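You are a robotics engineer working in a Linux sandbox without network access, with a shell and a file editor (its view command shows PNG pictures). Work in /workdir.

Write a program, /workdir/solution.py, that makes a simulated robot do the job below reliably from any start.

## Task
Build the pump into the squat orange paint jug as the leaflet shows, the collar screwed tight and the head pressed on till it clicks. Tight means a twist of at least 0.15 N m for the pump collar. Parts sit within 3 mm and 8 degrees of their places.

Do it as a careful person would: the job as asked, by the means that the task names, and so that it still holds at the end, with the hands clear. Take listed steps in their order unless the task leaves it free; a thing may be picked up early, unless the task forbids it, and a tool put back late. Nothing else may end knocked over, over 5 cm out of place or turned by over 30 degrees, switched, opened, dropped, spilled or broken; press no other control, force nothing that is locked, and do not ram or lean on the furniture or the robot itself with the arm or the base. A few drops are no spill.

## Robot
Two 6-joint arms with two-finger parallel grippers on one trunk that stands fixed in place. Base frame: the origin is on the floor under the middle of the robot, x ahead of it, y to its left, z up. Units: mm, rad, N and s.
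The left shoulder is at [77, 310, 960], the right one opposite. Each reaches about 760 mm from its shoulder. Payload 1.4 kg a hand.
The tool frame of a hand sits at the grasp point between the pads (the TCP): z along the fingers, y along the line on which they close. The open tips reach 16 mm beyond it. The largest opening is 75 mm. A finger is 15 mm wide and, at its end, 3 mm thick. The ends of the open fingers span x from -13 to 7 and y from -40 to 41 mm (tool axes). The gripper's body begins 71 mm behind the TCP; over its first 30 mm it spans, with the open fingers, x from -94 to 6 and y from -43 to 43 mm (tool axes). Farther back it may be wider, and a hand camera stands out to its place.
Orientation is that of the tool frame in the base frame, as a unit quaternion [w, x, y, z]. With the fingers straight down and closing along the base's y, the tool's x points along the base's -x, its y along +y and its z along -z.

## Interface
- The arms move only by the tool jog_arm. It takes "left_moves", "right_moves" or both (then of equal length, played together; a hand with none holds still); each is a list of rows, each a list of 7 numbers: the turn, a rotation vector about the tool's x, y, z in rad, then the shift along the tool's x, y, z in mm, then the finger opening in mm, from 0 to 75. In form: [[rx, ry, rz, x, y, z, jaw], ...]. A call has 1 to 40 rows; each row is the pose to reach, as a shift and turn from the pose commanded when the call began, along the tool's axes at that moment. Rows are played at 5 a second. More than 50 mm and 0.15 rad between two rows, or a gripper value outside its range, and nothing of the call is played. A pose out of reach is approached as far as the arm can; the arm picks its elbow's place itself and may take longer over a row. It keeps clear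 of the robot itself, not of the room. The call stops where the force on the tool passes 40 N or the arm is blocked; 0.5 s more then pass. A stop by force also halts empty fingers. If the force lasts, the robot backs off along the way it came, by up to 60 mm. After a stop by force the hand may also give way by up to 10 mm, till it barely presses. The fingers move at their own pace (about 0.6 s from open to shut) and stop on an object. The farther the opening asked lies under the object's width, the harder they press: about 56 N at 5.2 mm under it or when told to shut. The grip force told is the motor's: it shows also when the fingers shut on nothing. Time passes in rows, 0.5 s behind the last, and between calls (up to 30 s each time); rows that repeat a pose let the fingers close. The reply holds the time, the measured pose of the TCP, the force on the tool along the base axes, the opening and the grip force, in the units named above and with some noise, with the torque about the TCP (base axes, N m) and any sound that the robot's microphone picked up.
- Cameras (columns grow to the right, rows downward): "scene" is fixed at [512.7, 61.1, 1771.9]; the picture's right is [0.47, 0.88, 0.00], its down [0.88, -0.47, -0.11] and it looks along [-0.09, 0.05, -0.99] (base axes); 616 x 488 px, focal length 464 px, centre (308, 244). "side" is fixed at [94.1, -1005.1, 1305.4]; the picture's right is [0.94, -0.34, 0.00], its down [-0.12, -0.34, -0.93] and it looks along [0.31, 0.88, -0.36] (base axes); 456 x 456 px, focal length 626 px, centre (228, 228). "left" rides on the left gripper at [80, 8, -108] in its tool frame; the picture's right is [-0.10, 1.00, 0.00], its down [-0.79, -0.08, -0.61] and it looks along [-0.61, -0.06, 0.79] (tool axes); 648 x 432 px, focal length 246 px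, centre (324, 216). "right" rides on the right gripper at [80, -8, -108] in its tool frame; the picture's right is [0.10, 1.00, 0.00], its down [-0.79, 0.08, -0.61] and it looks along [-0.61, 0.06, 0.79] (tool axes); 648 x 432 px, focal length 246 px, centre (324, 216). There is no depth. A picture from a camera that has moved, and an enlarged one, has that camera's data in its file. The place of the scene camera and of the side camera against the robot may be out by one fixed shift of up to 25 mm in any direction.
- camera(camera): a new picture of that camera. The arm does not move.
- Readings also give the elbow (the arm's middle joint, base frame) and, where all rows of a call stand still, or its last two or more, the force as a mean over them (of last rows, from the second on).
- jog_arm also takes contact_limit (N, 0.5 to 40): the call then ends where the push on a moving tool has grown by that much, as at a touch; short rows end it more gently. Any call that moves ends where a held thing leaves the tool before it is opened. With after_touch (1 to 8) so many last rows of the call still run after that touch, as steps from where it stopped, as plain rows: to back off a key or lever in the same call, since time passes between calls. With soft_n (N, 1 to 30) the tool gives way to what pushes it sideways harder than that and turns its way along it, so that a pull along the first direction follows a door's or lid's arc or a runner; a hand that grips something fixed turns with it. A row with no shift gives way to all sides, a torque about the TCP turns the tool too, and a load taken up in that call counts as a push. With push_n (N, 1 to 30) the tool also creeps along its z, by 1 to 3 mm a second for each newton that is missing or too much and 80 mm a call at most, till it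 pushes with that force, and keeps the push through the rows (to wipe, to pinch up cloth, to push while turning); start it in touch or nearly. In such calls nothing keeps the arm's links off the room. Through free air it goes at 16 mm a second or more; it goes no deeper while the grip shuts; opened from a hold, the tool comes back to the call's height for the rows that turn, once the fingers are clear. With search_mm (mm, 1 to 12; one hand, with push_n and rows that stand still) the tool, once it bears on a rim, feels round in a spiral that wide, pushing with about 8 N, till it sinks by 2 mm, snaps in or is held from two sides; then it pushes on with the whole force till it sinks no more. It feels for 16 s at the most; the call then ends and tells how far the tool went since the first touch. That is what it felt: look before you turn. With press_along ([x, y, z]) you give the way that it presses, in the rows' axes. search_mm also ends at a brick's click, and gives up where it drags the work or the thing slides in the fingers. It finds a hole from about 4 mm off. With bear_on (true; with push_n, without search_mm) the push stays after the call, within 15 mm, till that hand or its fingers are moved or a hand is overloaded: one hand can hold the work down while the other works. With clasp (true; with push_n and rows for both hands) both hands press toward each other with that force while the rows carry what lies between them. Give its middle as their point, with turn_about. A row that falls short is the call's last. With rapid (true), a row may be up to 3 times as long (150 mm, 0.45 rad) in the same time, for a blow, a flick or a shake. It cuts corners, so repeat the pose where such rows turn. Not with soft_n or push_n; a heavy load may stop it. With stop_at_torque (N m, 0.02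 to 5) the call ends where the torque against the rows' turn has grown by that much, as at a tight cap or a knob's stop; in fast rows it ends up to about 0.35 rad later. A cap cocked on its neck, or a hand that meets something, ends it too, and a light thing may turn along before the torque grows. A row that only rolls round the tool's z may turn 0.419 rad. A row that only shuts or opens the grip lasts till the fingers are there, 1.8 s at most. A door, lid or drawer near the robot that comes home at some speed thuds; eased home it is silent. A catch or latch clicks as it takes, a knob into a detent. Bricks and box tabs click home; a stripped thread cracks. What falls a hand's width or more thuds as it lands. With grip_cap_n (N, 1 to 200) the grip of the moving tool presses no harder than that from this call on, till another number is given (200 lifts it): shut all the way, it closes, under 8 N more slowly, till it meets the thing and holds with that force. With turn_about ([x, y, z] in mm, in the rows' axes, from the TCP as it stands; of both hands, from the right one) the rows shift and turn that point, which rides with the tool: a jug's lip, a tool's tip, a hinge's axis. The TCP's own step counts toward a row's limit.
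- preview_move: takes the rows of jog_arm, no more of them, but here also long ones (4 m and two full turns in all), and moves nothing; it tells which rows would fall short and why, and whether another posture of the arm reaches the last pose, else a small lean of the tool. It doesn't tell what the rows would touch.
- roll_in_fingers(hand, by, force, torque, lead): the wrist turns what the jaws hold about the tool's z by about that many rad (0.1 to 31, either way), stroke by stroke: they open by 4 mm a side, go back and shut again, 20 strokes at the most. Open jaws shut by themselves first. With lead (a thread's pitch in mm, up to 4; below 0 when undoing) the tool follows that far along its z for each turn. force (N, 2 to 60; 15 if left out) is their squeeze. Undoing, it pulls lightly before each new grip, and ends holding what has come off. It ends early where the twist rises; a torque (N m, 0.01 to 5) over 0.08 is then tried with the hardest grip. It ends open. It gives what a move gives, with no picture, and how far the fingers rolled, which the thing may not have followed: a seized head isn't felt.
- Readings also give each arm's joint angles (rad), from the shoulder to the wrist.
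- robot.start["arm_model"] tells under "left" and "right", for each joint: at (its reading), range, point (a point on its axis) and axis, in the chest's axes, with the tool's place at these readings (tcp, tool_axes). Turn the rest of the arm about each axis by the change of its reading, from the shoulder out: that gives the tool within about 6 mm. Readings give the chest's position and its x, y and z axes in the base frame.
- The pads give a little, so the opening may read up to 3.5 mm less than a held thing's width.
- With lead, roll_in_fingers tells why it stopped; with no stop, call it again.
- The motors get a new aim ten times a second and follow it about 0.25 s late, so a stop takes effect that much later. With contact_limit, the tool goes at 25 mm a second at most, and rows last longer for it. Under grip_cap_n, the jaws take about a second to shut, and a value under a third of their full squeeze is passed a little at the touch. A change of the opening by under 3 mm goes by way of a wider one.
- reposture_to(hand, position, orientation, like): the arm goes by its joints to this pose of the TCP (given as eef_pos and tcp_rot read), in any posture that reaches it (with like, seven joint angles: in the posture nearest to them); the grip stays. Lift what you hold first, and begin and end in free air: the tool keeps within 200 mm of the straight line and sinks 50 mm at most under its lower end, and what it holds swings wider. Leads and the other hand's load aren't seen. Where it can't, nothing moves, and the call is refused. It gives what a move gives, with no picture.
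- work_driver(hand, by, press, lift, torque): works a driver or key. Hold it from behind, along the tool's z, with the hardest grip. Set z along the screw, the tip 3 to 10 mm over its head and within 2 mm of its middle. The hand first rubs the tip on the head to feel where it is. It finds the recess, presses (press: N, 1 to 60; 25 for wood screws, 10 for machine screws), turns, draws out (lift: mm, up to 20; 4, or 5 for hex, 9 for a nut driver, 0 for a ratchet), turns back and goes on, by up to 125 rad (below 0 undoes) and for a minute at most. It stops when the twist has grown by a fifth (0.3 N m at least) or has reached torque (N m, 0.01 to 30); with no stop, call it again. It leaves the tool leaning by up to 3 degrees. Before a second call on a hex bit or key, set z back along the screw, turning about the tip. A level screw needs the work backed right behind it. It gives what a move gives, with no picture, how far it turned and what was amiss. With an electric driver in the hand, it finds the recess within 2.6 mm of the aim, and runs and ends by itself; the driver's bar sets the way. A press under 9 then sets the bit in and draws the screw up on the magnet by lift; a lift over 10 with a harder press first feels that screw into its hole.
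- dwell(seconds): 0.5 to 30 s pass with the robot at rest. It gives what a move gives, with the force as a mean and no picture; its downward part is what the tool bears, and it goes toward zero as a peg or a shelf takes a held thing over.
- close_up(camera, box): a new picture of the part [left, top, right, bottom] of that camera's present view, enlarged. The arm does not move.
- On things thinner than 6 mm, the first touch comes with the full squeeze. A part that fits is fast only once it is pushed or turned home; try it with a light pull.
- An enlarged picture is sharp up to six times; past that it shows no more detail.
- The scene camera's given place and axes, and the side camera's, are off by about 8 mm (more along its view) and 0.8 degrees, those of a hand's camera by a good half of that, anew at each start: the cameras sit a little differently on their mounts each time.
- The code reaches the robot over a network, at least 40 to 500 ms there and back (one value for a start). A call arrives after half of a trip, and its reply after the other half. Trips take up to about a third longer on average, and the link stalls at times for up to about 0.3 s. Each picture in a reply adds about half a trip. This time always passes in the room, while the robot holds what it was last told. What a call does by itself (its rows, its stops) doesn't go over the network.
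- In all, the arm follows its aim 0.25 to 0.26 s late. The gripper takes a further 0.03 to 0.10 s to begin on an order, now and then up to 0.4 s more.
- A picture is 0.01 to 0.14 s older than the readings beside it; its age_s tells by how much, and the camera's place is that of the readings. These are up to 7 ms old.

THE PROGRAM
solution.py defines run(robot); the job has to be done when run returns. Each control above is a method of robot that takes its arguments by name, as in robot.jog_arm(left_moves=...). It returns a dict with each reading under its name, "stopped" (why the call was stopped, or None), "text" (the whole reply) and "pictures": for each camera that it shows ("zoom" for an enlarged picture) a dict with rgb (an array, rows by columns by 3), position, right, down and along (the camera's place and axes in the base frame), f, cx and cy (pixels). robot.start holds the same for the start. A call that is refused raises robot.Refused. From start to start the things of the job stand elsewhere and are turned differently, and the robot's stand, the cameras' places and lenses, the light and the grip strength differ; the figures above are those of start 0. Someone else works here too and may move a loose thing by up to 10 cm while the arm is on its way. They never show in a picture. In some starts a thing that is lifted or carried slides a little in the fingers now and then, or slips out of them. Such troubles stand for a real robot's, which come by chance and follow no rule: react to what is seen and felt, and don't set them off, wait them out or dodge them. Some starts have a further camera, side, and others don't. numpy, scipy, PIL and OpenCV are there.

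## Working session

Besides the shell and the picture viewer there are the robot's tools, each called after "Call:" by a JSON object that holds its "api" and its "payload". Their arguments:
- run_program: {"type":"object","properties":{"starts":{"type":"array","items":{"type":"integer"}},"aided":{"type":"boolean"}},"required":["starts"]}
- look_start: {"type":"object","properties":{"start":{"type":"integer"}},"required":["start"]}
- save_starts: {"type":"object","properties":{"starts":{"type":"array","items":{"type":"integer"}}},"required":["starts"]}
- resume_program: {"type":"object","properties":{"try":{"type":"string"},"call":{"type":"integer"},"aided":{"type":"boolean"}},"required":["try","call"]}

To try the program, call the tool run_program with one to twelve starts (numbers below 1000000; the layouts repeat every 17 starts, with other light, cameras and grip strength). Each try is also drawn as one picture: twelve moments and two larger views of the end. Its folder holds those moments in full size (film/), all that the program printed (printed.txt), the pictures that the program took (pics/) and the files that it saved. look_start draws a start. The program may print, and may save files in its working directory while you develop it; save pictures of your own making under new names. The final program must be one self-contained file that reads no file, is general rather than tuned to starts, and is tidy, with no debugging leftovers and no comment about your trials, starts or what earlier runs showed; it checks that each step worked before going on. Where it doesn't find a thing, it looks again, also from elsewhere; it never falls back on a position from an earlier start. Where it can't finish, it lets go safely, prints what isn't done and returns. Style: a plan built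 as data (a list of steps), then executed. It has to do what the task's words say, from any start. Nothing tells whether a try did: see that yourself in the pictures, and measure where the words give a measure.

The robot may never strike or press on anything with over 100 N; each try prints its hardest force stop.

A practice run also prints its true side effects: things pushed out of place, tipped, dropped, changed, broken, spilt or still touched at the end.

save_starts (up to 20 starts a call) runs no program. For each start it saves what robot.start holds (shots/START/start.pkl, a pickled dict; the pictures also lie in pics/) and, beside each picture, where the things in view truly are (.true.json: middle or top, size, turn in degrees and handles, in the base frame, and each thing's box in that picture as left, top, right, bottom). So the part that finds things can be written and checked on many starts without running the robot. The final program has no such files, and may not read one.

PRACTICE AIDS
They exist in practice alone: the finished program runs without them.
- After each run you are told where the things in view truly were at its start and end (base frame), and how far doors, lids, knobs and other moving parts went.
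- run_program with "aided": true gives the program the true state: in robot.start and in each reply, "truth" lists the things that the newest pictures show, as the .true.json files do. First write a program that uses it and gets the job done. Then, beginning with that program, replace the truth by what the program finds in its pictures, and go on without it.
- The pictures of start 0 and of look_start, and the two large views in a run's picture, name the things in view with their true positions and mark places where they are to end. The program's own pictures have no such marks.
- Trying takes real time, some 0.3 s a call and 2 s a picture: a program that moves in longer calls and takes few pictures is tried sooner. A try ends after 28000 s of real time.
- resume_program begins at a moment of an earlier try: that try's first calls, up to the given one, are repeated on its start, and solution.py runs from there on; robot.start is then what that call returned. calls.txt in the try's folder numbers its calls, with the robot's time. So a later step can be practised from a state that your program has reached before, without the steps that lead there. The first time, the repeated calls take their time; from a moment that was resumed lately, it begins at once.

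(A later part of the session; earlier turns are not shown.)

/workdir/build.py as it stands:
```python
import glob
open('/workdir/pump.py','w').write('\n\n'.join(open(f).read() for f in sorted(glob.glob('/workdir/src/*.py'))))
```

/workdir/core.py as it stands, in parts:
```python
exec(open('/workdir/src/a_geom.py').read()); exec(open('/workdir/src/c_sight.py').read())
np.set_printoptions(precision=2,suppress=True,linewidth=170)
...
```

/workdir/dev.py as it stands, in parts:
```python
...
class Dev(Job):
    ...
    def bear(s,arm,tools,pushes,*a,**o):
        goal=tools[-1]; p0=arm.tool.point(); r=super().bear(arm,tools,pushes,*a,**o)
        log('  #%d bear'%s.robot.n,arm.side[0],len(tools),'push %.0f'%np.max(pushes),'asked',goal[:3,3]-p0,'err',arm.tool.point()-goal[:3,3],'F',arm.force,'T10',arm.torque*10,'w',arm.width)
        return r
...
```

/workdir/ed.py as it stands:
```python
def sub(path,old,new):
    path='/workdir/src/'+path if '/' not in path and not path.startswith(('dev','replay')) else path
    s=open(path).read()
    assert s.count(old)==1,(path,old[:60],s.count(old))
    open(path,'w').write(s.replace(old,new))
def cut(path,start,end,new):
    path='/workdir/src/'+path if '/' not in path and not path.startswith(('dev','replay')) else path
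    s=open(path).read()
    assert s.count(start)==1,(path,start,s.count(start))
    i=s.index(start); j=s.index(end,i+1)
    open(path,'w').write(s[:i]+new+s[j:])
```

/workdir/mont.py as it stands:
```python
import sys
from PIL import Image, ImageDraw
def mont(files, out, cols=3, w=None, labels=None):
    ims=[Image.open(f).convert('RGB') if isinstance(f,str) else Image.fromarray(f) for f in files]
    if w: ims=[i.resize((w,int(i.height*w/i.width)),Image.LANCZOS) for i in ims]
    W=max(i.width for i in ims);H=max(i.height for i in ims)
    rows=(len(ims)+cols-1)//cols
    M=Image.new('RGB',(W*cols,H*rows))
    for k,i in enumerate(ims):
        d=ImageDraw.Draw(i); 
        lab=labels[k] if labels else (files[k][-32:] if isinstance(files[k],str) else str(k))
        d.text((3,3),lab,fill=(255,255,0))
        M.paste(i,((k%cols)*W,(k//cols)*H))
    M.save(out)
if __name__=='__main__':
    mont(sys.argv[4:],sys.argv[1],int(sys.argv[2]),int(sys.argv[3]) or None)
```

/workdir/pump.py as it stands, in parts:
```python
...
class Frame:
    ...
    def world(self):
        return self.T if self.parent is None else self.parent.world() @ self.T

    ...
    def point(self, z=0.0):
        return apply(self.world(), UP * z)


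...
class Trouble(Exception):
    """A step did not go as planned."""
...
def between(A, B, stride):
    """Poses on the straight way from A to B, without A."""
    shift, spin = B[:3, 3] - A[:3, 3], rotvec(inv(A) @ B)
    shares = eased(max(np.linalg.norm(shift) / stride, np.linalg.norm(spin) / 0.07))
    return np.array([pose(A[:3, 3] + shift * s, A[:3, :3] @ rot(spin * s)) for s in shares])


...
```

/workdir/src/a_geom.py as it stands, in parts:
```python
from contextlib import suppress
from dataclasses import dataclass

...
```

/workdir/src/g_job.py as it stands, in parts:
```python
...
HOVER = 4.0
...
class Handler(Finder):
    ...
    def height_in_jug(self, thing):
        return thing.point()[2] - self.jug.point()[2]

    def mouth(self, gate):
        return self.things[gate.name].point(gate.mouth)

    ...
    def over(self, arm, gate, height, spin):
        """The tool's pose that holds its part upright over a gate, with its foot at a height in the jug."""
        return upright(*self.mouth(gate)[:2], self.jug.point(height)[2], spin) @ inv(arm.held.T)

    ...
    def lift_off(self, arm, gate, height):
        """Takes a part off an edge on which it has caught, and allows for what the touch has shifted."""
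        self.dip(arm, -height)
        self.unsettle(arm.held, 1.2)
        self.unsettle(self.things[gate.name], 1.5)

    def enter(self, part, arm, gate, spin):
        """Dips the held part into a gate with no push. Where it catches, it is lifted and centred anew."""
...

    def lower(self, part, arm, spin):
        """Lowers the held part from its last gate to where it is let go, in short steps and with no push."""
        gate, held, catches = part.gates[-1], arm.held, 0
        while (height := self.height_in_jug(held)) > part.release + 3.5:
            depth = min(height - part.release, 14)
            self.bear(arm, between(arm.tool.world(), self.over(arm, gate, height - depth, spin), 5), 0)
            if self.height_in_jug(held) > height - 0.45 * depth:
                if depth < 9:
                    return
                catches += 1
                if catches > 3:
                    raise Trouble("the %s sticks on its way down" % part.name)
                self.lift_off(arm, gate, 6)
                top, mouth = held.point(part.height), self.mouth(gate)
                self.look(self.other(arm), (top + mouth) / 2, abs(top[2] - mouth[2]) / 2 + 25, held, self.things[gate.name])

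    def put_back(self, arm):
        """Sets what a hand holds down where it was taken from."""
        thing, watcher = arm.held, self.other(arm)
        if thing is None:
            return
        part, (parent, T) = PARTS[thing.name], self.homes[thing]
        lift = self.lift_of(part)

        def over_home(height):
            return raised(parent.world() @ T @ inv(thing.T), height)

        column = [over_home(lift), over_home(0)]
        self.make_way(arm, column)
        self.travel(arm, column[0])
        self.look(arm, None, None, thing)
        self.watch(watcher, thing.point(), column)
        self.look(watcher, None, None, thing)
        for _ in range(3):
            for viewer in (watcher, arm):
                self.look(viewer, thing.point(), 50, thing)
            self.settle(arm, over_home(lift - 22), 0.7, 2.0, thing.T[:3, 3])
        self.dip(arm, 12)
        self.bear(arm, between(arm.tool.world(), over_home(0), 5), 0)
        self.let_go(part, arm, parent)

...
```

View /workdir/v/m.png

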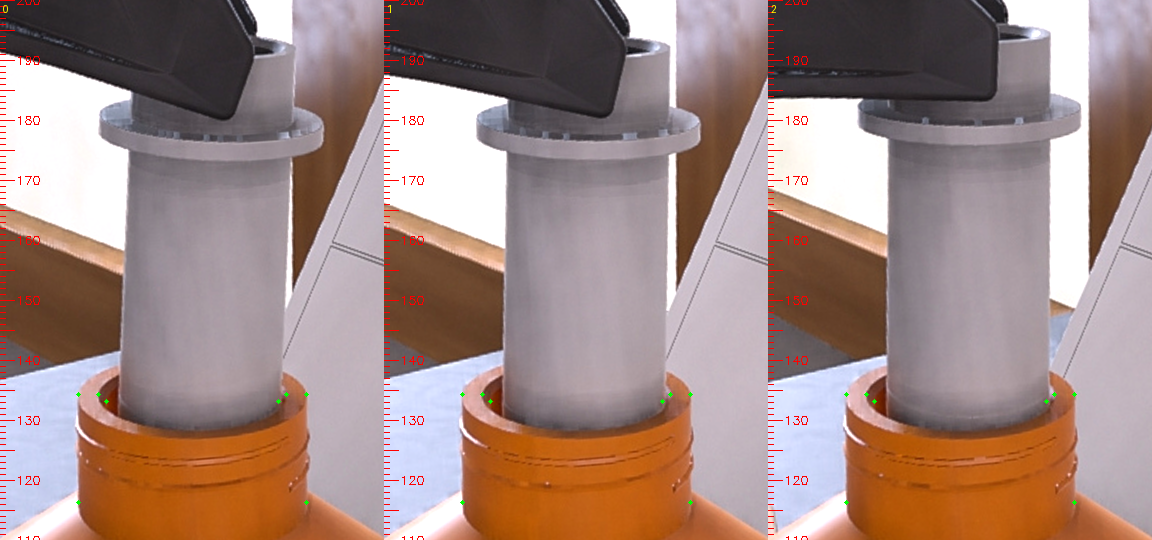

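```bash
cd /workdir && python3 - <<'E'
from ed import *
cut('g_job.py','    def lower(self, part','    def put_back(self','''    def lower(self, part, arm, spin):
        """Lowers the held part to where it is let go, with no push. A place where it catches is taken as one more gate."""
        gate, held = part.gates[-1], arm.held
        for _ in range(10):
            height = self.height_in_jug(held)
            depth = min(height - part.release, 14)
            if depth < 3.5:
                return
            self.bear(arm, between(arm.tool.world(), self.over(arm, gate, height - depth, spin), 5), 0)
            if self.height_in_jug(held) > height - 0.45 * depth:
                if depth < 9:
                    return
                snag = replace(gate, own=self.mouth(gate)[2] - held.point()[2])
                self.lift_off(arm, snag, HOVER + 3)
                self.enter(part, arm, snag, spin)
        raise Trouble("the %s sticks on its way down" % part.name)

''')
sub('a_geom.py',"import dataclass","import dataclass, replace")
E
python3 build.py; python3 mont.py v/m.png 3 430 runs/038_start3020/p13{8,9}.jpg runs/038_start3025/p12{2,3}.jpg runs/038_start3024/p12{7,8}.jpg; grep -A4 "TROUBLE call 357" runs/038_start3020/dev.log | cut -c1-200;  grep -A4 "TROUBLE call 330" runs/038_start3024/dev.log | cut -c1-200; sed -n '/===== 7/,/===== 8/p' runs/038_start3020/dev.log | grep "PULL\|LABEL\|TROUBLE\|STROKE\|STATE\|bear"| cut -c1-150
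```

```text
TROUBLE call 357 pic 138 Lost('it has lost the head')
  #358 jaws r 14.3 -> 14.1 F [-2.1 -2.   0. ] grip 0.1
p138 #359 left f1453 0.8s dtool [0.3 0.  0.1] piston:42/0.91 collar:55/0.35 ring:141/0.98 head:358/0.40 leftF:52/0.93
p139 #360 right f643 0.5s dtool [ 0.6 -0.3 -0.1] piston:62/0.86 collar:36/0.91 ring:121/0.95 head:354/0.33 rightF:78/0.97 rightF:88/0.96
  #361 drive l 21 asked [-193.1  273.2  -55.6] err [ 0.5 -0.5  0.1] F [0.6 1.2 0.4] w 74.9 q3 2.1
TROUBLE call 330 pic 127 Lost('it has lost the head')
  #331 jaws r 14.0 -> 14.3 F [ 1.3  0.  -0.4] grip 0.2
p127 #332 left f1473 0.6s dtool [ 1.  -2.1 -1.2] jug:46/0.91 head:257/0.40 block:352/0.93
p128 #333 right f663 0.6s dtool [-0.1 -0.1  0.2] jug:98/0.90 head:393/0.48 board:41/0.99 block:121/0.96 rightF:27/0.92 rightF:32/0.90
  #334 drive l 24 asked [-137.   360.7   -5.4] err [1.4 0.7 2.3] F [ 1.5  1.1 -0.3] w 74.7 q3 2.1
STROKE collar right lean 45 yaw 57 asked -57 gets -57
LABEL -97.3 sd 0.31 None
  #251 bear r 19 push 18 asked [-1.2  0.8  0. ] err [-1.4  0.8 -2.2] F [-0.7  0.5  5.3] T10 [ 0.2 -0.8  0.6] w 46.9
PULL Tz 0.06 slip 0
LABEL -97.4 sd 0.31 None
  #253 bear r 19 push 18 asked [0.1 0.4 2.1] err [-0.3 -1.3 -2.3] F [ 0.2 -0.1  4.8] T10 [ 0.1 -2.2 -0.1] w 46.9
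PULL Tz -0.01 slip 0
LABEL -97.3 sd 0.31 None
  #255 bear r 19 push 18 asked [-0.8  2.6  2.2] err [-1.2  0.5 -2.3] F [ 0.7 -0.4  1.4] T10 [ 0.4 -1.5 -0.1] w 46.9
PULL Tz -0.01 slip 0
LABEL -97.3 sd 0.31 None
  #257 bear r 19 push 18 asked [0.5 1.  2.3] err [-0.9  0.5 -3.1] F [0.  0.3 7.6] T10 [ 0.8 -0.6  0.5] w 46.9
PULL Tz 0.05 slip 0
LABEL -97.4 sd 0.31 None
  #259 bear r 19 push 18 asked [0.5 1.1 3.1] err [-0.5  1.  -3.7] F [1.5 0.2 7.3] T10 [-1.6 -0.1  1.9] w 46.7
PULL Tz 0.19 slip 0
LABEL -97.7 sd 0.31 None
  #261 bear r 3 push 3 asked [0. 0. 0.] err [ 1.5 -1.1  2.1] F [ 1.4 -0.2  0.3] T10 [-0.2 -0.5 -0.6] w 46.7
TROUBLE call 264 pic 103 Trouble('the collar is not tight')
STROKE collar right lean 45 yaw 56 asked -57 gets -57
LABEL -97.7 sd 0.30 None
  #277 bear r 19 push 18 asked [-0.9  1.1  0. ] err [-3.6  0.  -2.2] F [-0.1 -1.1  6. ] T10 [ 1.3 -2.5  2.5] w 45.8
PULL Tz 0.25 slip 0
LABEL -106.2 sd 0.31 None
  #279 bear r 3 push 3 asked [0. 0. 0.] err [1.2 0.2 1.8] F [-1.1  0.8  1.1] T10 [ 0.  -1.3 -0.6] w 45.8
STATE collar world [554.6 -59.  861.6] in jug [  0.6  -0.9 121.8] tilt 0.9 yaw 1 truth None None None None jug None None
```

View /workdir/v/m.png

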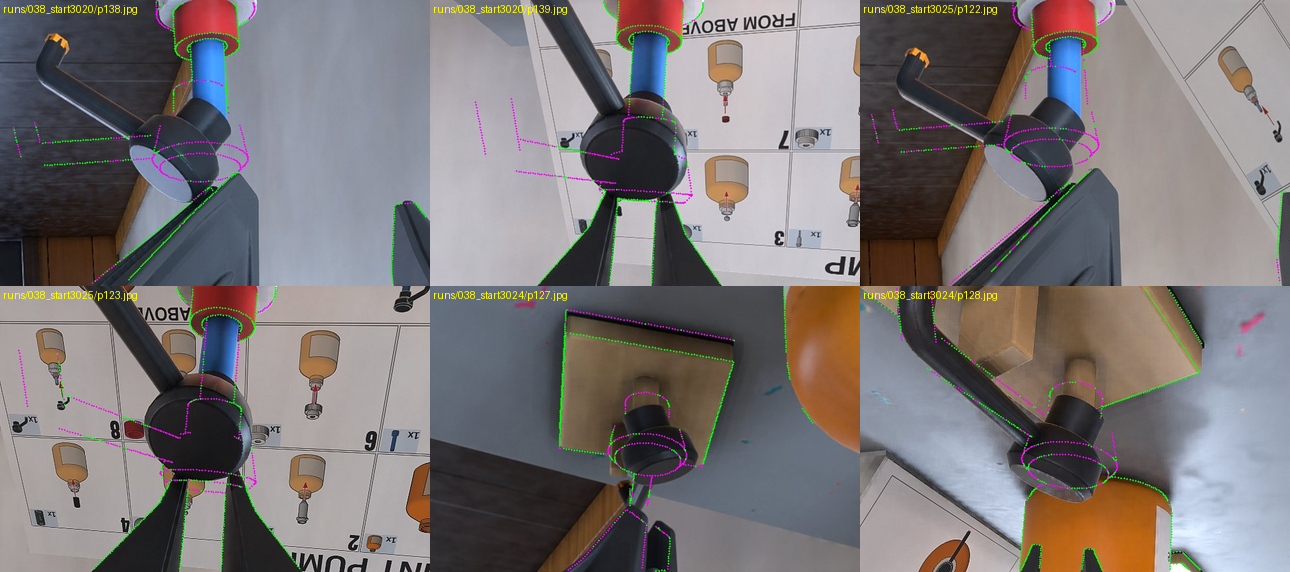

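```bash
cd /workdir; ls; wc -l src/*.py; cat stub.py; cat build.py; ls runs | tail -15
```

```text
__pycache__
build.py
calib.py
cams.pkl
core.py
dev.py
dev2.py
dry.py
dv.py
ed.py
exp_parts.py
kerr_2.pkl
kin.py
mont.py
p.pkl
p2.pkl
pf.pkl
pics
pump.py
pump_031.py
pump_032.py
pump_034.py
pump_036.py
refit.py
replay.py
runs
shapes0.py
shots
slides.py
solution.py
src
src_old1
src_old2
src_old3
start0
stub.py
summ.py
t1.py
t10.py
t11.py
t12.py
t13.py
t14.py
t15.py
t16.py
t17.py
t18.py
t19.py
t2.py
t20.py
t21.py
t22.py
t23.py
t24.py
t25.py
t26.py
t27.py
t28.py
t29.py
t3.py
t30.py
t31.py
t32.py
t33.py
t34.py
t35.py
t4.py
t5.py
t6.py
t7.py
t8.py
t9.py
v
  301 src/a_geom.py
   85 src/b_parts.py
  299 src/c_sight.py
  231 src/d_arm.py
  333 src/e_shop.py
  193 src/f_find.py
  591 src/g_job.py
 2033 total
import sys; sys.path.insert(0,'/workdir')
from dev import *
def run(robot):
    J=Dev(robot); go(J)
import glob
open('/workdir/pump.py','w').write('\n\n'.join(open(f).read() for f in sorted(glob.glob('/workdir/src/*.py'))))
037_start4012
037_start4013
037_start4014
038_start3020
038_start3021
038_start3022
038_start3023
038_start3024
038_start3025
038_start4015
038_start4016
038_start4017
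038_start4018
038_start4019
038_start4020
```

```bash
cd /workdir; python3 build.py; cat src/g_job.py
```

```text
# ---------------------------------------------------------------- the job

@dataclass
class Gate:
    """A narrow place on a part's way in (mm)."""

    name: str           # the thing that the part meets,
    mouth: float        # at this height of that thing
    own: float          # and this height of its own
    within: float       # how well it has to be centred


@dataclass
class Part:
    """How a part is handled (mm, N). Heights are those above its own foot, or of its foot in the jug."""

    name: str
    width: float        # across the grip
    height: float
    grip: float         # height of the pads
    squeeze: float
    gates: tuple
    release: float      # height in the jug at which it is let go
    seat: float         # height at which it rests,
    slack: float        # give or take; None where it is out of sight


BARREL = Part("barrel", 26.4, 137.2, 136, 30,
              (Gate("jug", NECK_TOP, 0, 3), Gate("jug", NECK_TOP, 52, 4), Gate("jug", NECK_TOP, 63, 1)), 14, 12.1, 1.5)
BALL = Part("ball", 14, 14, 12.5, 15, (Gate("barrel", 137.2, 0, 1.5),), 149, 74, None)
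SPRING = Part("spring", 18.6, 33.2, 32, 15, (Gate("barrel", 137.2, 0, 1),), 130.5, 91, None)
PISTON = Part("piston", 11.8, 70.2, 62, 25, (Gate("barrel", 137.2, 0, 0.9),), 126.5, 125.2, 2.5)
COLLAR = Part("collar", 48.2, 32.1, 12.5, 40,
              (Gate("piston", 70.2, 0, 3), Gate("piston", 70.2, 27, 1), Gate("jug", NECK_TOP, 0, 0.8)), 126.5, 128, 7)
RING = Part("ring", 22.7, 13, 10.5, 20, (Gate("piston", 70.2, 0, 0.9),), 156, 153.6, 2)
HEAD = Part("head", 32.6, 27.9, 23, 200, (Gate("piston", 70.2, 0, 0.8),), 183.3, 183.8, 2.5)
PARTS = {part.name: part for part in (BARREL, BALL, SPRING, PISTON, COLLAR, RING, HEAD)}

HOVER = 4.0
COLLAR_HOME, COLLAR_PITCH, TIGHT = 121.9, 4.0, 0.15
TRIES = 5
SPINS = np.radians(np.arange(0, 360, 10))
LEANS = np.radians(np.arange(20, 86, 5))


def grip_pose(part, spin, lean):
    """The tool's pose in the part's frame."""
    return pose(UP * part.grip, leaning(spin, lean)) @ pose(-PAD)


def spout_in_the_way(part, spins):
    return (np.abs(wrap(spins - np.pi / 2)) > np.radians(46)) & (part is HEAD)


def turned(T, centre, angle):
    """A pose turned about the upright through a point."""
    return upright(*centre, angle) @ pose(-centre) @ T


class Handler(Finder):
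    """Taking parts up, carrying them to the jug and turning them there."""

    # ------------------------------------------------------------ choosing

    def rate(self, arm, tool_sets, opening, ignore):
        """A cost for each set of poses that the tool has to take: low for easy reach and much room."""
        tool_sets = np.asarray(tool_sets)
        postures, margins = arm.solve(tool_sets)
        postures, margins = postures.reshape(len(tool_sets), -1, 6), margins.reshape(len(tool_sets), -1).min(1)
        bend = np.abs(postures[..., 4] - np.pi / 2).max(1)
        stretch = np.maximum(1.1 - postures[..., 2].min(1), 0)
        cost = np.where(margins > 0.07, 15 * np.maximum(0.2 - margins, 0) + 0.5 * bend + 12 * stretch ** 2, np.inf)
        fine = np.isfinite(cost)
        if fine.any():
            gaps = self.room(arm, postures[fine], opening, ignore).reshape(fine.sum(), -1).min(1)
            cost[fine] += np.where(gaps > 0.5, 2 * np.maximum(1 - gaps / 12, 0), np.inf)
        return cost

    def column(self, part, grip):
        """The tool's highest and lowest pose over the jug."""
        top = self.hover(part.gates[0]) + 18
        return [pose(self.jug.point(z)) @ grip for z in (top, part.release)]

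    def rate_putting(self, part, arm, grips):
        return self.rate(arm, [self.column(part, grip) for grip in grips], part.width + 8,
                         [self.things[part.name]] + self.family(self.jug))

    def lift_of(self, part):
        """How far a part has to rise to be clear of what it stands in."""
        thing = self.things[part.name]
        if self.jug in thing.chain():
            return self.column(part, np.eye(4))[0][2, 3] - thing.point()[2]
        return 100.0 if part is BARREL else 40.0

    def choose_grip(self, part):
        """The arm and the tool's pose on the part that suit both ends of the move, even if the part tips in the fingers."""
        thing, lift = self.things[part.name], self.lift_of(part)
        best = (np.inf,)
        for arm in self.arms:
            grip_sets = [np.array([grip_pose(part, spin, lean) for spin in SPINS]) for lean in LEANS]
            putting = np.array([self.rate_putting(part, arm, grips).min() for grips in grip_sets])
            for k in np.flatnonzero(np.isfinite(putting)):
                taking = self.rate(arm, [[raised(thing.world() @ grip, z) for z in (0, lift)] for grip in grip_sets[k]],
                                   part.width + 14, self.family(self.jug if self.jug in thing.chain() else thing))
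                taking[spout_in_the_way(part, SPINS)] = np.inf
                tipped = np.pad(putting, 3, constant_values=np.inf)[k:k + 7].clip(0, 7).mean()
                across = max(-arm.sign * thing.point()[1], 0)
                cost = taking.min() + (putting[k] + tipped) / 2 + 2 * abs(LEANS[k] - 0.75) + across / 200
                if cost < best[0]:
                    best = (cost, arm, grip_sets[k][taking.argmin()])
        if not np.isfinite(best[0]):
            raise Trouble("no hand can take the %s to the jug" % part.name)
        return best[1:]

    def choose_spin(self, part, arm):
        """The turn with which the held part is best put in, or None if it cannot be held upright over the jug."""
        spins = SPINS + yaw_of(self.label.world()) * (part is HEAD)
        costs = self.rate_putting(part, arm, [upright(0, 0, 0, spin) @ inv(arm.held.T) for spin in spins])
        costs += 0.7 * np.abs(wrap(SPINS)) * (part is HEAD)
        return spins[costs.argmin()] if np.isfinite(costs.min()) else None

    def choose_stroke(self, part, angle):
        """The arm and grip that can turn a part on the jug by the most of an angle, and how far that is."""
        thing, step = self.things[part.name], np.radians(5)
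        spins = np.arange(72) * step * np.sign(angle)
        steps = min(int(abs(angle) / step) + 1, 36)
        best = (np.inf,)
        for arm in self.arms:
            for lean in np.radians(np.arange(35, 70, 5)):
                grips = np.array([grip_pose(part, spin, lean) for spin in spins])
                costs = self.rate(arm, [[thing.world() @ grip] for grip in grips], 75, self.family(self.jug))
                worst = np.maximum.accumulate([np.roll(costs, -k) for k in range(steps + 1)])
                worst[worst > 1.7] = np.inf
                worst[:, spout_in_the_way(part, spins)] = np.inf
                worst += 3 * step * (steps - np.arange(steps + 1))[:, None] + abs(lean - 0.8)
                length, first = np.unravel_index(worst.argmin(), worst.shape)
                if length and worst[length, first] < best[0]:
                    best = (worst[length, first], arm, grips[first], np.clip(angle, -length * step, length * step))
        if not np.isfinite(best[0]):
            raise Trouble("no hand can turn the %s" % part.name)
        return best[1:]

    # ------------------------------------------------------------ the idle hand

    def watch(self, arm, focus, keep_off):
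        """Puts the idle hand's camera where it sees the focus from across the working hand's line of sight."""
        sight = focus - (keep_off[0] @ self.other(arm).camera.T)[:3, 3]
        options = []
        for bearing in arm.bearing(focus) + np.radians(np.arange(-70, 71, 10)):
            for distance in (220, 260, 300, 350):
                for lean in np.radians((35, 45)):
                    axes = leaning(bearing, lean)
                    eye = focus - distance * rot(UP * bearing) @ [np.cos(0.35), 0, -np.sin(0.35)]
                    across = abs(np.sin(bearing - np.arctan2(sight[1], sight[0])))
                    options.append((pose(eye - axes @ arm.camera.T[:3, 3], axes), distance / 150 - 4 * across))
        tools = np.array([T for T, _ in options])
        costs = self.rate(arm, tools[:, None], 75, ()) + [cost for _, cost in options]
        arm.jaw, fine = 75.0, np.flatnonzero(np.isfinite(costs))
        if len(fine):
            gaps = self.apart(arm, arm.solve(tools[fine])[0], self.other(arm).solve(keep_off)[0])
            costs[fine[gaps < 10]] = np.inf
        if np.isfinite(costs.min()):
            self.travel(arm, tools[costs.argmin()])
        else:
            self.park(arm)

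    def make_way(self, arm, keep_off):
        """Parks the idle hand if it is near the poses that the working hand is to take."""
        postures = arm.solve(keep_off)[0]
        if self.apart(arm, np.r_[postures, np.linspace(arm.posture(), postures[0], 6)]).min() < 20:
            self.park(self.other(arm))

    # ------------------------------------------------------------ taking hold

    def reach_for(self, part, arm, grip):
        """Brings the open fingers round a part, looking at it on the way down."""
        thing = self.things[part.name]
        clear = part.height - part.grip + 14.5
        arm.jaw = min(75.0, part.width + 30)
        self.make_way(arm, [raised(thing.world() @ grip, z) for z in (50, 0, self.lift_of(part))])
        before = thing.point()
        self.travel(arm, raised(thing.world() @ grip, clear + 30))
        self.look_round(arm, thing)
        if np.linalg.norm(thing.point() - before) > 15:
            raise Trouble("the %s has been moved" % part.name)
        arm.jaw = min(75.0, part.width + 14)
        for height, within, radius in ((clear, 2, 45), (5, 1.5, 35)):
            self.settle(arm, raised(thing.world() @ grip, height), within, 2.5)
            self.look(arm, thing.point(part.grip), max(radius, part.width), thing)
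        self.settle(arm, thing.world() @ grip, 1.0, 1.0)

    def grasp(self, part, arm):
        self.jaws(arm, 0, grip_cap_n=part.squeeze)
        if abs(arm.width - part.width + 1) > 3:
            raise Trouble("the fingers closed to %.1f mm on the %s" % (arm.width, part.name))

    def pick(self, part):
        """Returns the arm that holds the part."""
        thing = self.things[part.name]
        for arm in self.arms:
            if arm.held is thing:
                return arm
        arm, grip = self.choose_grip(part)
        lift = self.lift_of(part)
        self.reach_for(part, arm, grip)
        self.grasp(part, arm)
        self.homes.setdefault(thing, (thing.parent, thing.T))
        T = inv(arm.tool.world()) @ thing.world()
        T[:3, :3] = swing(T[:3, 2], unit(T[:3, 2] * [1, 0, 1])) @ T[:3, :3]
        T[:3, 3] += apply(inv(arm.tool.world()), thing.point(part.grip)) * [1, 0, 1] - apply(T, UP * part.grip)
        self.belief.place(thing, arm.tool, T, [1.2, 0.3, 1.2, 0.5, 1.5, 0.5], inv(T) @ pose(PAD))
        arm.held, arm.hold_width = thing, arm.width
        self.slide(arm, raised(arm.tool.world(), lift))
        self.look(arm, thing.point(part.grip - min(part.height / 3, 20)), 40, thing)
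        return arm

    # ------------------------------------------------------------ putting in

    def height_in_jug(self, thing):
        return thing.point()[2] - self.jug.point()[2]

    def mouth(self, gate):
        return self.things[gate.name].point(gate.mouth)

    def hover(self, gate):
        """The height in the jug at which a part is centred for a gate."""
        return (self.mouth(gate) - self.jug.point())[2] - gate.own + HOVER

    def over(self, arm, gate, height, spin):
        """The tool's pose that holds its part upright over a gate, with its foot at a height in the jug."""
        return upright(*self.mouth(gate)[:2], self.jug.point(height)[2], spin) @ inv(arm.held.T)

    def line_up(self, part, arm, gate, spin):
        """Puts the held part where a dip will take it into the middle of a gate, looking from two sides after each move."""
        met, held = self.things[gate.name], arm.held
        for _ in range(8):
            tip = apply(held.T, UP * gate.own)
            way = arm.point_rates(arm.q, tip)[:3, 1]
            slant = way / way[2] - UP
            goal = pose(slant * (HOVER + 1)) @ self.over(arm, gate, self.hover(gate), spin)
            self.settle(arm, goal, 0.7 * gate.within, 2.0, tip)
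            for viewer in (self.other(arm), arm):
                self.look(viewer, self.mouth(gate) + UP * (3 - gate.own / 3 * (part is COLLAR)), 32, held, met)
            off = held.point(gate.own) - self.mouth(gate)
            if np.linalg.norm((off - slant * (off[2] + 1))[:2]) < gate.within:
                return
        raise Trouble("the %s could not be centred" % part.name)

    def offer(self, part):
        """Takes a part to the jug, with the other hand watching. Returns the arm and the part's turn."""
        arm = self.pick(part)
        watcher, spin = self.other(arm), self.choose_spin(part, arm)
        if spin is None:
            self.put_back(arm)
            raise Trouble("the %s has tipped in the fingers" % part.name)
        column = self.column(part, upright(0, 0, 0, spin) @ inv(arm.held.T))
        met, mouth = self.things[part.gates[0].name], self.mouth(part.gates[0])
        self.make_way(arm, column)
        self.travel(arm, column[0])
        self.look(arm, None, None, arm.held, self.jug)
        self.watch(watcher, mouth, column)
        self.look_round(watcher, self.jug)
        if np.linalg.norm(self.mouth(part.gates[0]) - mouth) > 15:
            raise Trouble("the jug has been moved")
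        self.look(watcher, mouth + UP * min(part.height / 2 + 10, 55), max(part.height / 2 + 10, 50), arm.held, met)
        return arm, spin

    def lift_off(self, arm, gate, height):
        """Takes a part off an edge on which it has caught, and allows for what the touch has shifted."""
        self.dip(arm, -height)
        self.unsettle(arm.held, 1.2)
        self.unsettle(self.things[gate.name], 1.5)

    def enter(self, part, arm, gate, spin):
        """Dips the held part into a gate with no push. Where it catches, it is lifted and centred anew."""
        for catches in range(5):
            self.line_up(part, arm, gate, spin)
            level = self.hover(gate) - HOVER
            for _ in range(2):
                self.dip(arm, self.height_in_jug(arm.held) - max(level - 7, part.release))
                if self.height_in_jug(arm.held) < max(level - 2.5, part.release + 3.5):
                    return
            if catches and self.height_in_jug(arm.held) < part.seat + (part.slack or 0):
                return
            self.lift_off(arm, gate, HOVER + 3)
        raise Trouble("the %s keeps catching on the %s" % (part.name, gate.name))

    def lower(self, part, arm, spin):
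        """Lowers the held part to where it is let go, with no push. A place where it catches is taken as one more gate."""
        gate, held = part.gates[-1], arm.held
        for _ in range(10):
            height = self.height_in_jug(held)
            depth = min(height - part.release, 14)
            if depth < 3.5:
                return
            self.bear(arm, between(arm.tool.world(), self.over(arm, gate, height - depth, spin), 5), 0)
            if self.height_in_jug(held) > height - 0.45 * depth:
                if depth < 9:
                    return
                snag = replace(gate, own=self.mouth(gate)[2] - held.point()[2])
                self.lift_off(arm, snag, HOVER + 3)
                self.enter(part, arm, snag, spin)
        raise Trouble("the %s sticks on its way down" % part.name)

    def put_back(self, arm):
        """Sets what a hand holds down where it was taken from."""
        thing, watcher = arm.held, self.other(arm)
        if thing is None:
            return
        part, (parent, T) = PARTS[thing.name], self.homes[thing]
        lift = self.lift_of(part)

        def over_home(height):
            return raised(parent.world() @ T @ inv(thing.T), height)

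        column = [over_home(lift), over_home(0)]
        self.make_way(arm, column)
        self.travel(arm, column[0])
        self.look(arm, None, None, thing)
        self.watch(watcher, thing.point(), column)
        self.look(watcher, None, None, thing)
        for _ in range(3):
            for viewer in (watcher, arm):
                self.look(viewer, thing.point(), 50, thing)
            self.settle(arm, over_home(lift - 22), 0.7, 2.0, thing.T[:3, 3])
        self.dip(arm, 12)
        self.bear(arm, between(arm.tool.world(), over_home(0), 5), 0)
        self.let_go(part, arm, parent)

    def let_go(self, part, arm, parent):
        """Opens the fingers, takes the hand up and away, and allows for what the touch has shifted."""
        thing = self.things[part.name]
        arm.held = None
        self.belief.place(thing, parent, inv(parent.world()) @ thing.world(), [1, 1, 2, 1, 1, 3 * (part is HEAD)])
        self.jaws(arm, part.width + 14)
        self.slide(arm, raised(arm.tool.world(), part.height - part.grip + 30))
        for member in self.family(self.base_of(thing)):
            self.unsettle(member, 0.5 if member.parent is self.table else 1.5)

    def suppose(self, part, height, doubt):
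        """Takes a part to be in the jug at a height, give or take a doubt in mm."""
        thing, neck = self.things[part.name], pose(UP * (NECK_TOP - height))
        T = upright(0, 0, height, yaw_of(inv(self.jug.world()) @ thing.world()))
        self.belief.place(thing, self.jug, T, [0.6, 0.6, 0.2, 0.5, 0.5, 3 * (part is HEAD)], neck)
        self.belief.loosen(thing, doubt * np.array([0, 0, 1, 0.4, 0.4, 0]), neck)

    def seat(self, part):
        """Checks that a part which was let go has come to rest in its place."""
        thing = self.things[part.name]
        focus = thing.point(part.grip)
        viewers = sorted(self.arms, key=lambda arm: -np.linalg.norm(arm.tool.point() - focus))
        if part.slack is None:
            before = self.belief.copy()
            if thing.shown and self.confirm(thing, viewers[0].camera, focus, 40) and self.height_in_jug(thing) > part.release - 6:
                raise Trouble("the %s is stuck in the barrel's mouth" % part.name)
            self.belief.restore(before)
            self.suppose(part, part.seat, 0)
            thing.shown = False
            return
        self.suppose(part, part.seat, 1 + part.slack / 2)
        counts = []
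        for camera in self.viewpoints([arm.camera for arm in viewers]):
            counts.append(self.fit(self.picture(camera, thing.point(part.height - 15), 48), [thing])[thing][0])
            if len(counts) > 1 and sum(counts) > 100:
                break
        else:
            raise Lost([thing])
        if abs(self.height_in_jug(thing) - part.seat) > part.slack:
            raise Trouble("the %s rests %.1f mm off its seat" % (part.name, self.height_in_jug(thing) - part.seat))

    def turn(self, arm, thing, angle, push):
        """Turns the gripped thing about its upright while pushing it down."""
        hold = arm.tool.world()
        angles = np.r_[0, 0, angle * eased(abs(angle) / 0.06)]
        pushes = np.minimum(np.arange(1, len(angles) + 1) / 2, 1) * push
        stop = self.bear(arm, [turned(hold, thing.point(), a) for a in angles], pushes)
        if stop:
            raise Trouble("the hand was stopped while turning the %s: %s" % (thing.name, stop))

    def ease(self, arm, opening):
        """Takes the push off a hand and opens it."""
        self.bear(arm, [arm.tool.world()] * 3, [3, 1.5, 0])
        self.jaws(arm, opening)

    def back_off(self, arm):
        """Takes a hand, with what it holds, straight up out of the work."""
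        if not arm.held and arm.jaw == 0:
            self.jaws(arm, arm.width + 14)
        tools = [raised(arm.tool.world(), z) for z in range(0, 170, 10)]
        postures, margins = arm.solve(tools, arm.q)
        free = (self.room(arm, postures) > 15) | (np.roll(margins, -1) < 0) | (np.arange(len(tools)) == len(tools) - 1)
        if free.argmax():
            self.bear(arm, between(tools[0], tools[free.argmax()], 6), 0)


class Job(Handler):
    """The steps of the plan. Each may be begun again after trouble."""

    def survey(self):
        for arm in self.arms:
            self.park(arm)
        names = ("jug", "board", "collar", "ring", "block")
        self.find([self.things[name] for name in names])
        for arm in self.arms:
            self.look(arm, np.mean([self.things[name].point(40) for name in names], 0), 200, self.jug)

    def insert(self, part):
        if self.things[part.name].parent is self.jug:
            with suppress(Trouble):
                return self.seat(part)
        arm, spin = self.offer(part)
        for gate in part.gates:
            self.enter(part, arm, gate, spin)
        self.lower(part, arm, spin)
        self.let_go(part, arm, self.jug)
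        self.seat(part)

    def screw(self, part):
        """Turns the collar stroke by stroke till it is all but home."""
        collar = self.things[part.name]
        arm, grip, sweep = self.choose_stroke(part, -2.0)
        self.park(self.other(arm))
        self.reach_for(part, arm, grip)
        for _ in range(16):
            above = self.height_in_jug(collar) - COLLAR_HOME
            angle = np.clip(0.3 - above * 2 * np.pi / COLLAR_PITCH, sweep, -0.2)
            self.grasp(part, arm)
            self.turn(arm, collar, angle, 6)
            self.ease(arm, 75)
            self.suppose(part, COLLAR_HOME + above, 1.5 + 2 * (above > 6))
            self.unsettle(self.jug, 1)
            self.look(arm, collar.point(15), 45, collar)
            if self.height_in_jug(collar) < COLLAR_HOME + 0.5:
                return self.slide(arm, raised(arm.tool.world(), 45))
            start = collar.world() @ grip
            self.drive(arm, self.postures(arm, [turned(start, collar.point(), a) for a in angle * (1 - eased(-angle / 0.08))]))
            self.look(arm, collar.point(15), 45, collar)
            self.settle(arm, collar.world() @ grip, 1.2, 2)
        raise Trouble("the collar does not run home")

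    def tighten(self, part):
        """Twists the collar in short pulls while pressing the jug on the table, till the jug has to turn with it.

        A bare jug gives way at about 0.1 N m; each newton of push adds 0.014 N m to that.
        """
        collar = self.things[part.name]
        arm, grip, sweep = self.choose_stroke(part, -1.0)
        watcher = self.other(arm)
        self.park(watcher)
        yaw = self.find_label(watcher)
        self.reach_for(part, arm, grip)
        self.grasp(part, arm)
        hold, dragged = arm.tool.world(), 0.0
        shares = np.r_[np.zeros(5), np.linspace(0, 1, 8), np.ones(6)]
        pushes = np.r_[np.linspace(6, 18, 5), np.full(10, 18), np.linspace(15, 7, 4)]
        for pull in range(max(round(-sweep / 0.2), 2)):
            self.bear(arm, [turned(hold, collar.point(), -0.2 * (pull + share)) for share in shares], pushes)
            twist, before, yaw = arm.torque[2], yaw, self.find_label(watcher)
            slip = np.degrees(wrap(before - yaw))
            dragged += slip * (slip > 5)
            if dragged and (twist > TIGHT or dragged > 14):
                break
        self.ease(arm, 75)
        self.suppose(part, COLLAR_HOME, 1)
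        self.unsettle(self.jug, 1.5)
        self.look(arm, collar.point(15), 45, collar)
        self.slide(arm, raised(arm.tool.world(), 45))
        if not dragged or self.height_in_jug(collar) > COLLAR_HOME + 1:
            raise Trouble("the collar is not tight")

    def press(self, part):
        """Pushes the head on with a little more force each time till it clicks. The push eases within the same call."""
        head = self.things[part.name]
        if not self.clicked:
            arm, spin = self.offer(part)
            self.line_up(part, arm, part.gates[0], spin)
            self.dip(arm, self.height_in_jug(head) - self.hover(part.gates[0]) + HOVER + 4)
            self.heard = ""
            for push in (9, 14, 19, 24):
                start, depth = arm.tool.world(), self.height_in_jug(head) - part.release
                tools = [raised(start, -depth * share) for share in np.linspace(0, 2, 21).clip(0, 1)]
                self.bear(arm, tools, push * (1 - np.abs(np.linspace(-1, 1, 21))))
                self.clicked = "snap" in self.heard or "click" in self.heard
                if self.clicked:
                    break
                self.unsettle(head, 1)
                self.unsettle(self.things["piston"], 1.5)
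                self.look(self.other(arm), head.point(5), 45, head)
                if self.height_in_jug(head) > part.release + 9:
                    raise Trouble("the head has not found the stem")
            else:
                raise Trouble("the head has not clicked")
            self.let_go(part, arm, self.jug)
        self.seat(part)

    def aim(self, part):
        """Turns the head till its spout is over the middle of the label."""
        head = self.things[part.name]
        for within in np.radians((2, 2, 2.5, 3, 3.5, 4)):
            angle = wrap(self.find_label(self.arms[0]) - yaw_of(head.world()))
            if abs(angle) < within:
                return
            arm, grip, angle = self.choose_stroke(part, angle + np.sign(angle) * 0.025)
            self.make_way(arm, [turned(head.world() @ grip, head.point(), a) for a in (0, angle)])
            self.reach_for(part, arm, grip)
            self.grasp(part, arm)
            hold = arm.tool.world()
            self.turn(arm, head, angle, 1)
            head.T = head.T @ upright(0, 0, 0, wrap(yaw_of(arm.tool.world()) - yaw_of(hold)))
            self.let_go(part, arm, self.jug)
            self.seat(part)
        raise Trouble("the spout does not stay over the label")

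    def withdraw(self):
        for arm in self.arms:
            self.back_off(arm)
            self.park(arm)

    def retrieve(self, part):
        """Looks for a part in the jug or on its holder, and then all over the table."""
        thing = self.things[part.name]
        over_jug = np.hypot(*(thing.point() - self.jug.point())[:2]) < 8
        if over_jug and part.slack is None:
            return self.suppose(part, part.seat, 0)
        if over_jug or part.name in HOLDERS:
            for camera in self.viewpoints([arm.camera for arm in self.arms], 1):
                before = self.belief.copy()
                if over_jug:
                    self.suppose(part, part.seat + 6 * (part is HEAD), 5)
                else:
                    self.shelve(part.name)
                    self.unsettle(thing, 4)
                if self.confirm(thing, camera, thing.point(part.grip - 10), 50):
                    return
                self.belief.restore(before)
        self.find([thing])

    def recover(self, trouble):
        """Frees the hands and finds what has gone astray."""
        self.missing += [thing for thing in getattr(trouble, "things", ()) if thing not in self.missing]
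        for arm in self.arms:
            self.back_off(arm)
        for thing in list(self.missing):
            base = self.base_of(thing)
            if not thing.shown and thing.name in PARTS:
                self.retrieve(PARTS[thing.name])
            elif base.parent is self.table:
                self.find([base])
            self.missing.remove(thing)

    def attempt(self, step, *arguments):
        """Carries out a step, beginning it anew after trouble. Returns the last trouble if it cannot be done."""
        trouble = None
        for _ in range(TRIES):
            try:
                if trouble:
                    self.recover(trouble)
                step(self, *arguments)
                return None
            except (Trouble, self.robot.Refused) as error:
                trouble = error
        return trouble


PLAN = [
    ("find the things", Job.survey),
    ("put the barrel into the jug", Job.insert, BARREL),
    ("put the ball into the barrel", Job.insert, BALL),
    ("put the spring on the ball", Job.insert, SPRING),
    ("put the piston on the spring", Job.insert, PISTON),
    ("set the collar on the jug's neck", Job.insert, COLLAR),
    ("screw the collar down", Job.screw, COLLAR),
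    ("tighten the collar", Job.tighten, COLLAR),
    ("put the dose ring on the stem", Job.insert, RING),
    ("press the head on till it clicks", Job.press, HEAD),
    ("turn the spout over the label", Job.aim, HEAD),
    ("take the hands clear", Job.withdraw),
]


def run(robot):
    job = Job(robot)
    for index, (_, step, *arguments) in enumerate(PLAN):
        trouble = job.attempt(step, *arguments)
        if trouble:
            for arm in job.arms:
                job.attempt(Job.put_back, arm)
            job.attempt(Job.withdraw)
            print("Stopped because %s. Not done: %s." % (trouble, "; ".join(title for title, *_ in PLAN[index:])))
            return
    print("The pump is built into the jug.")
```

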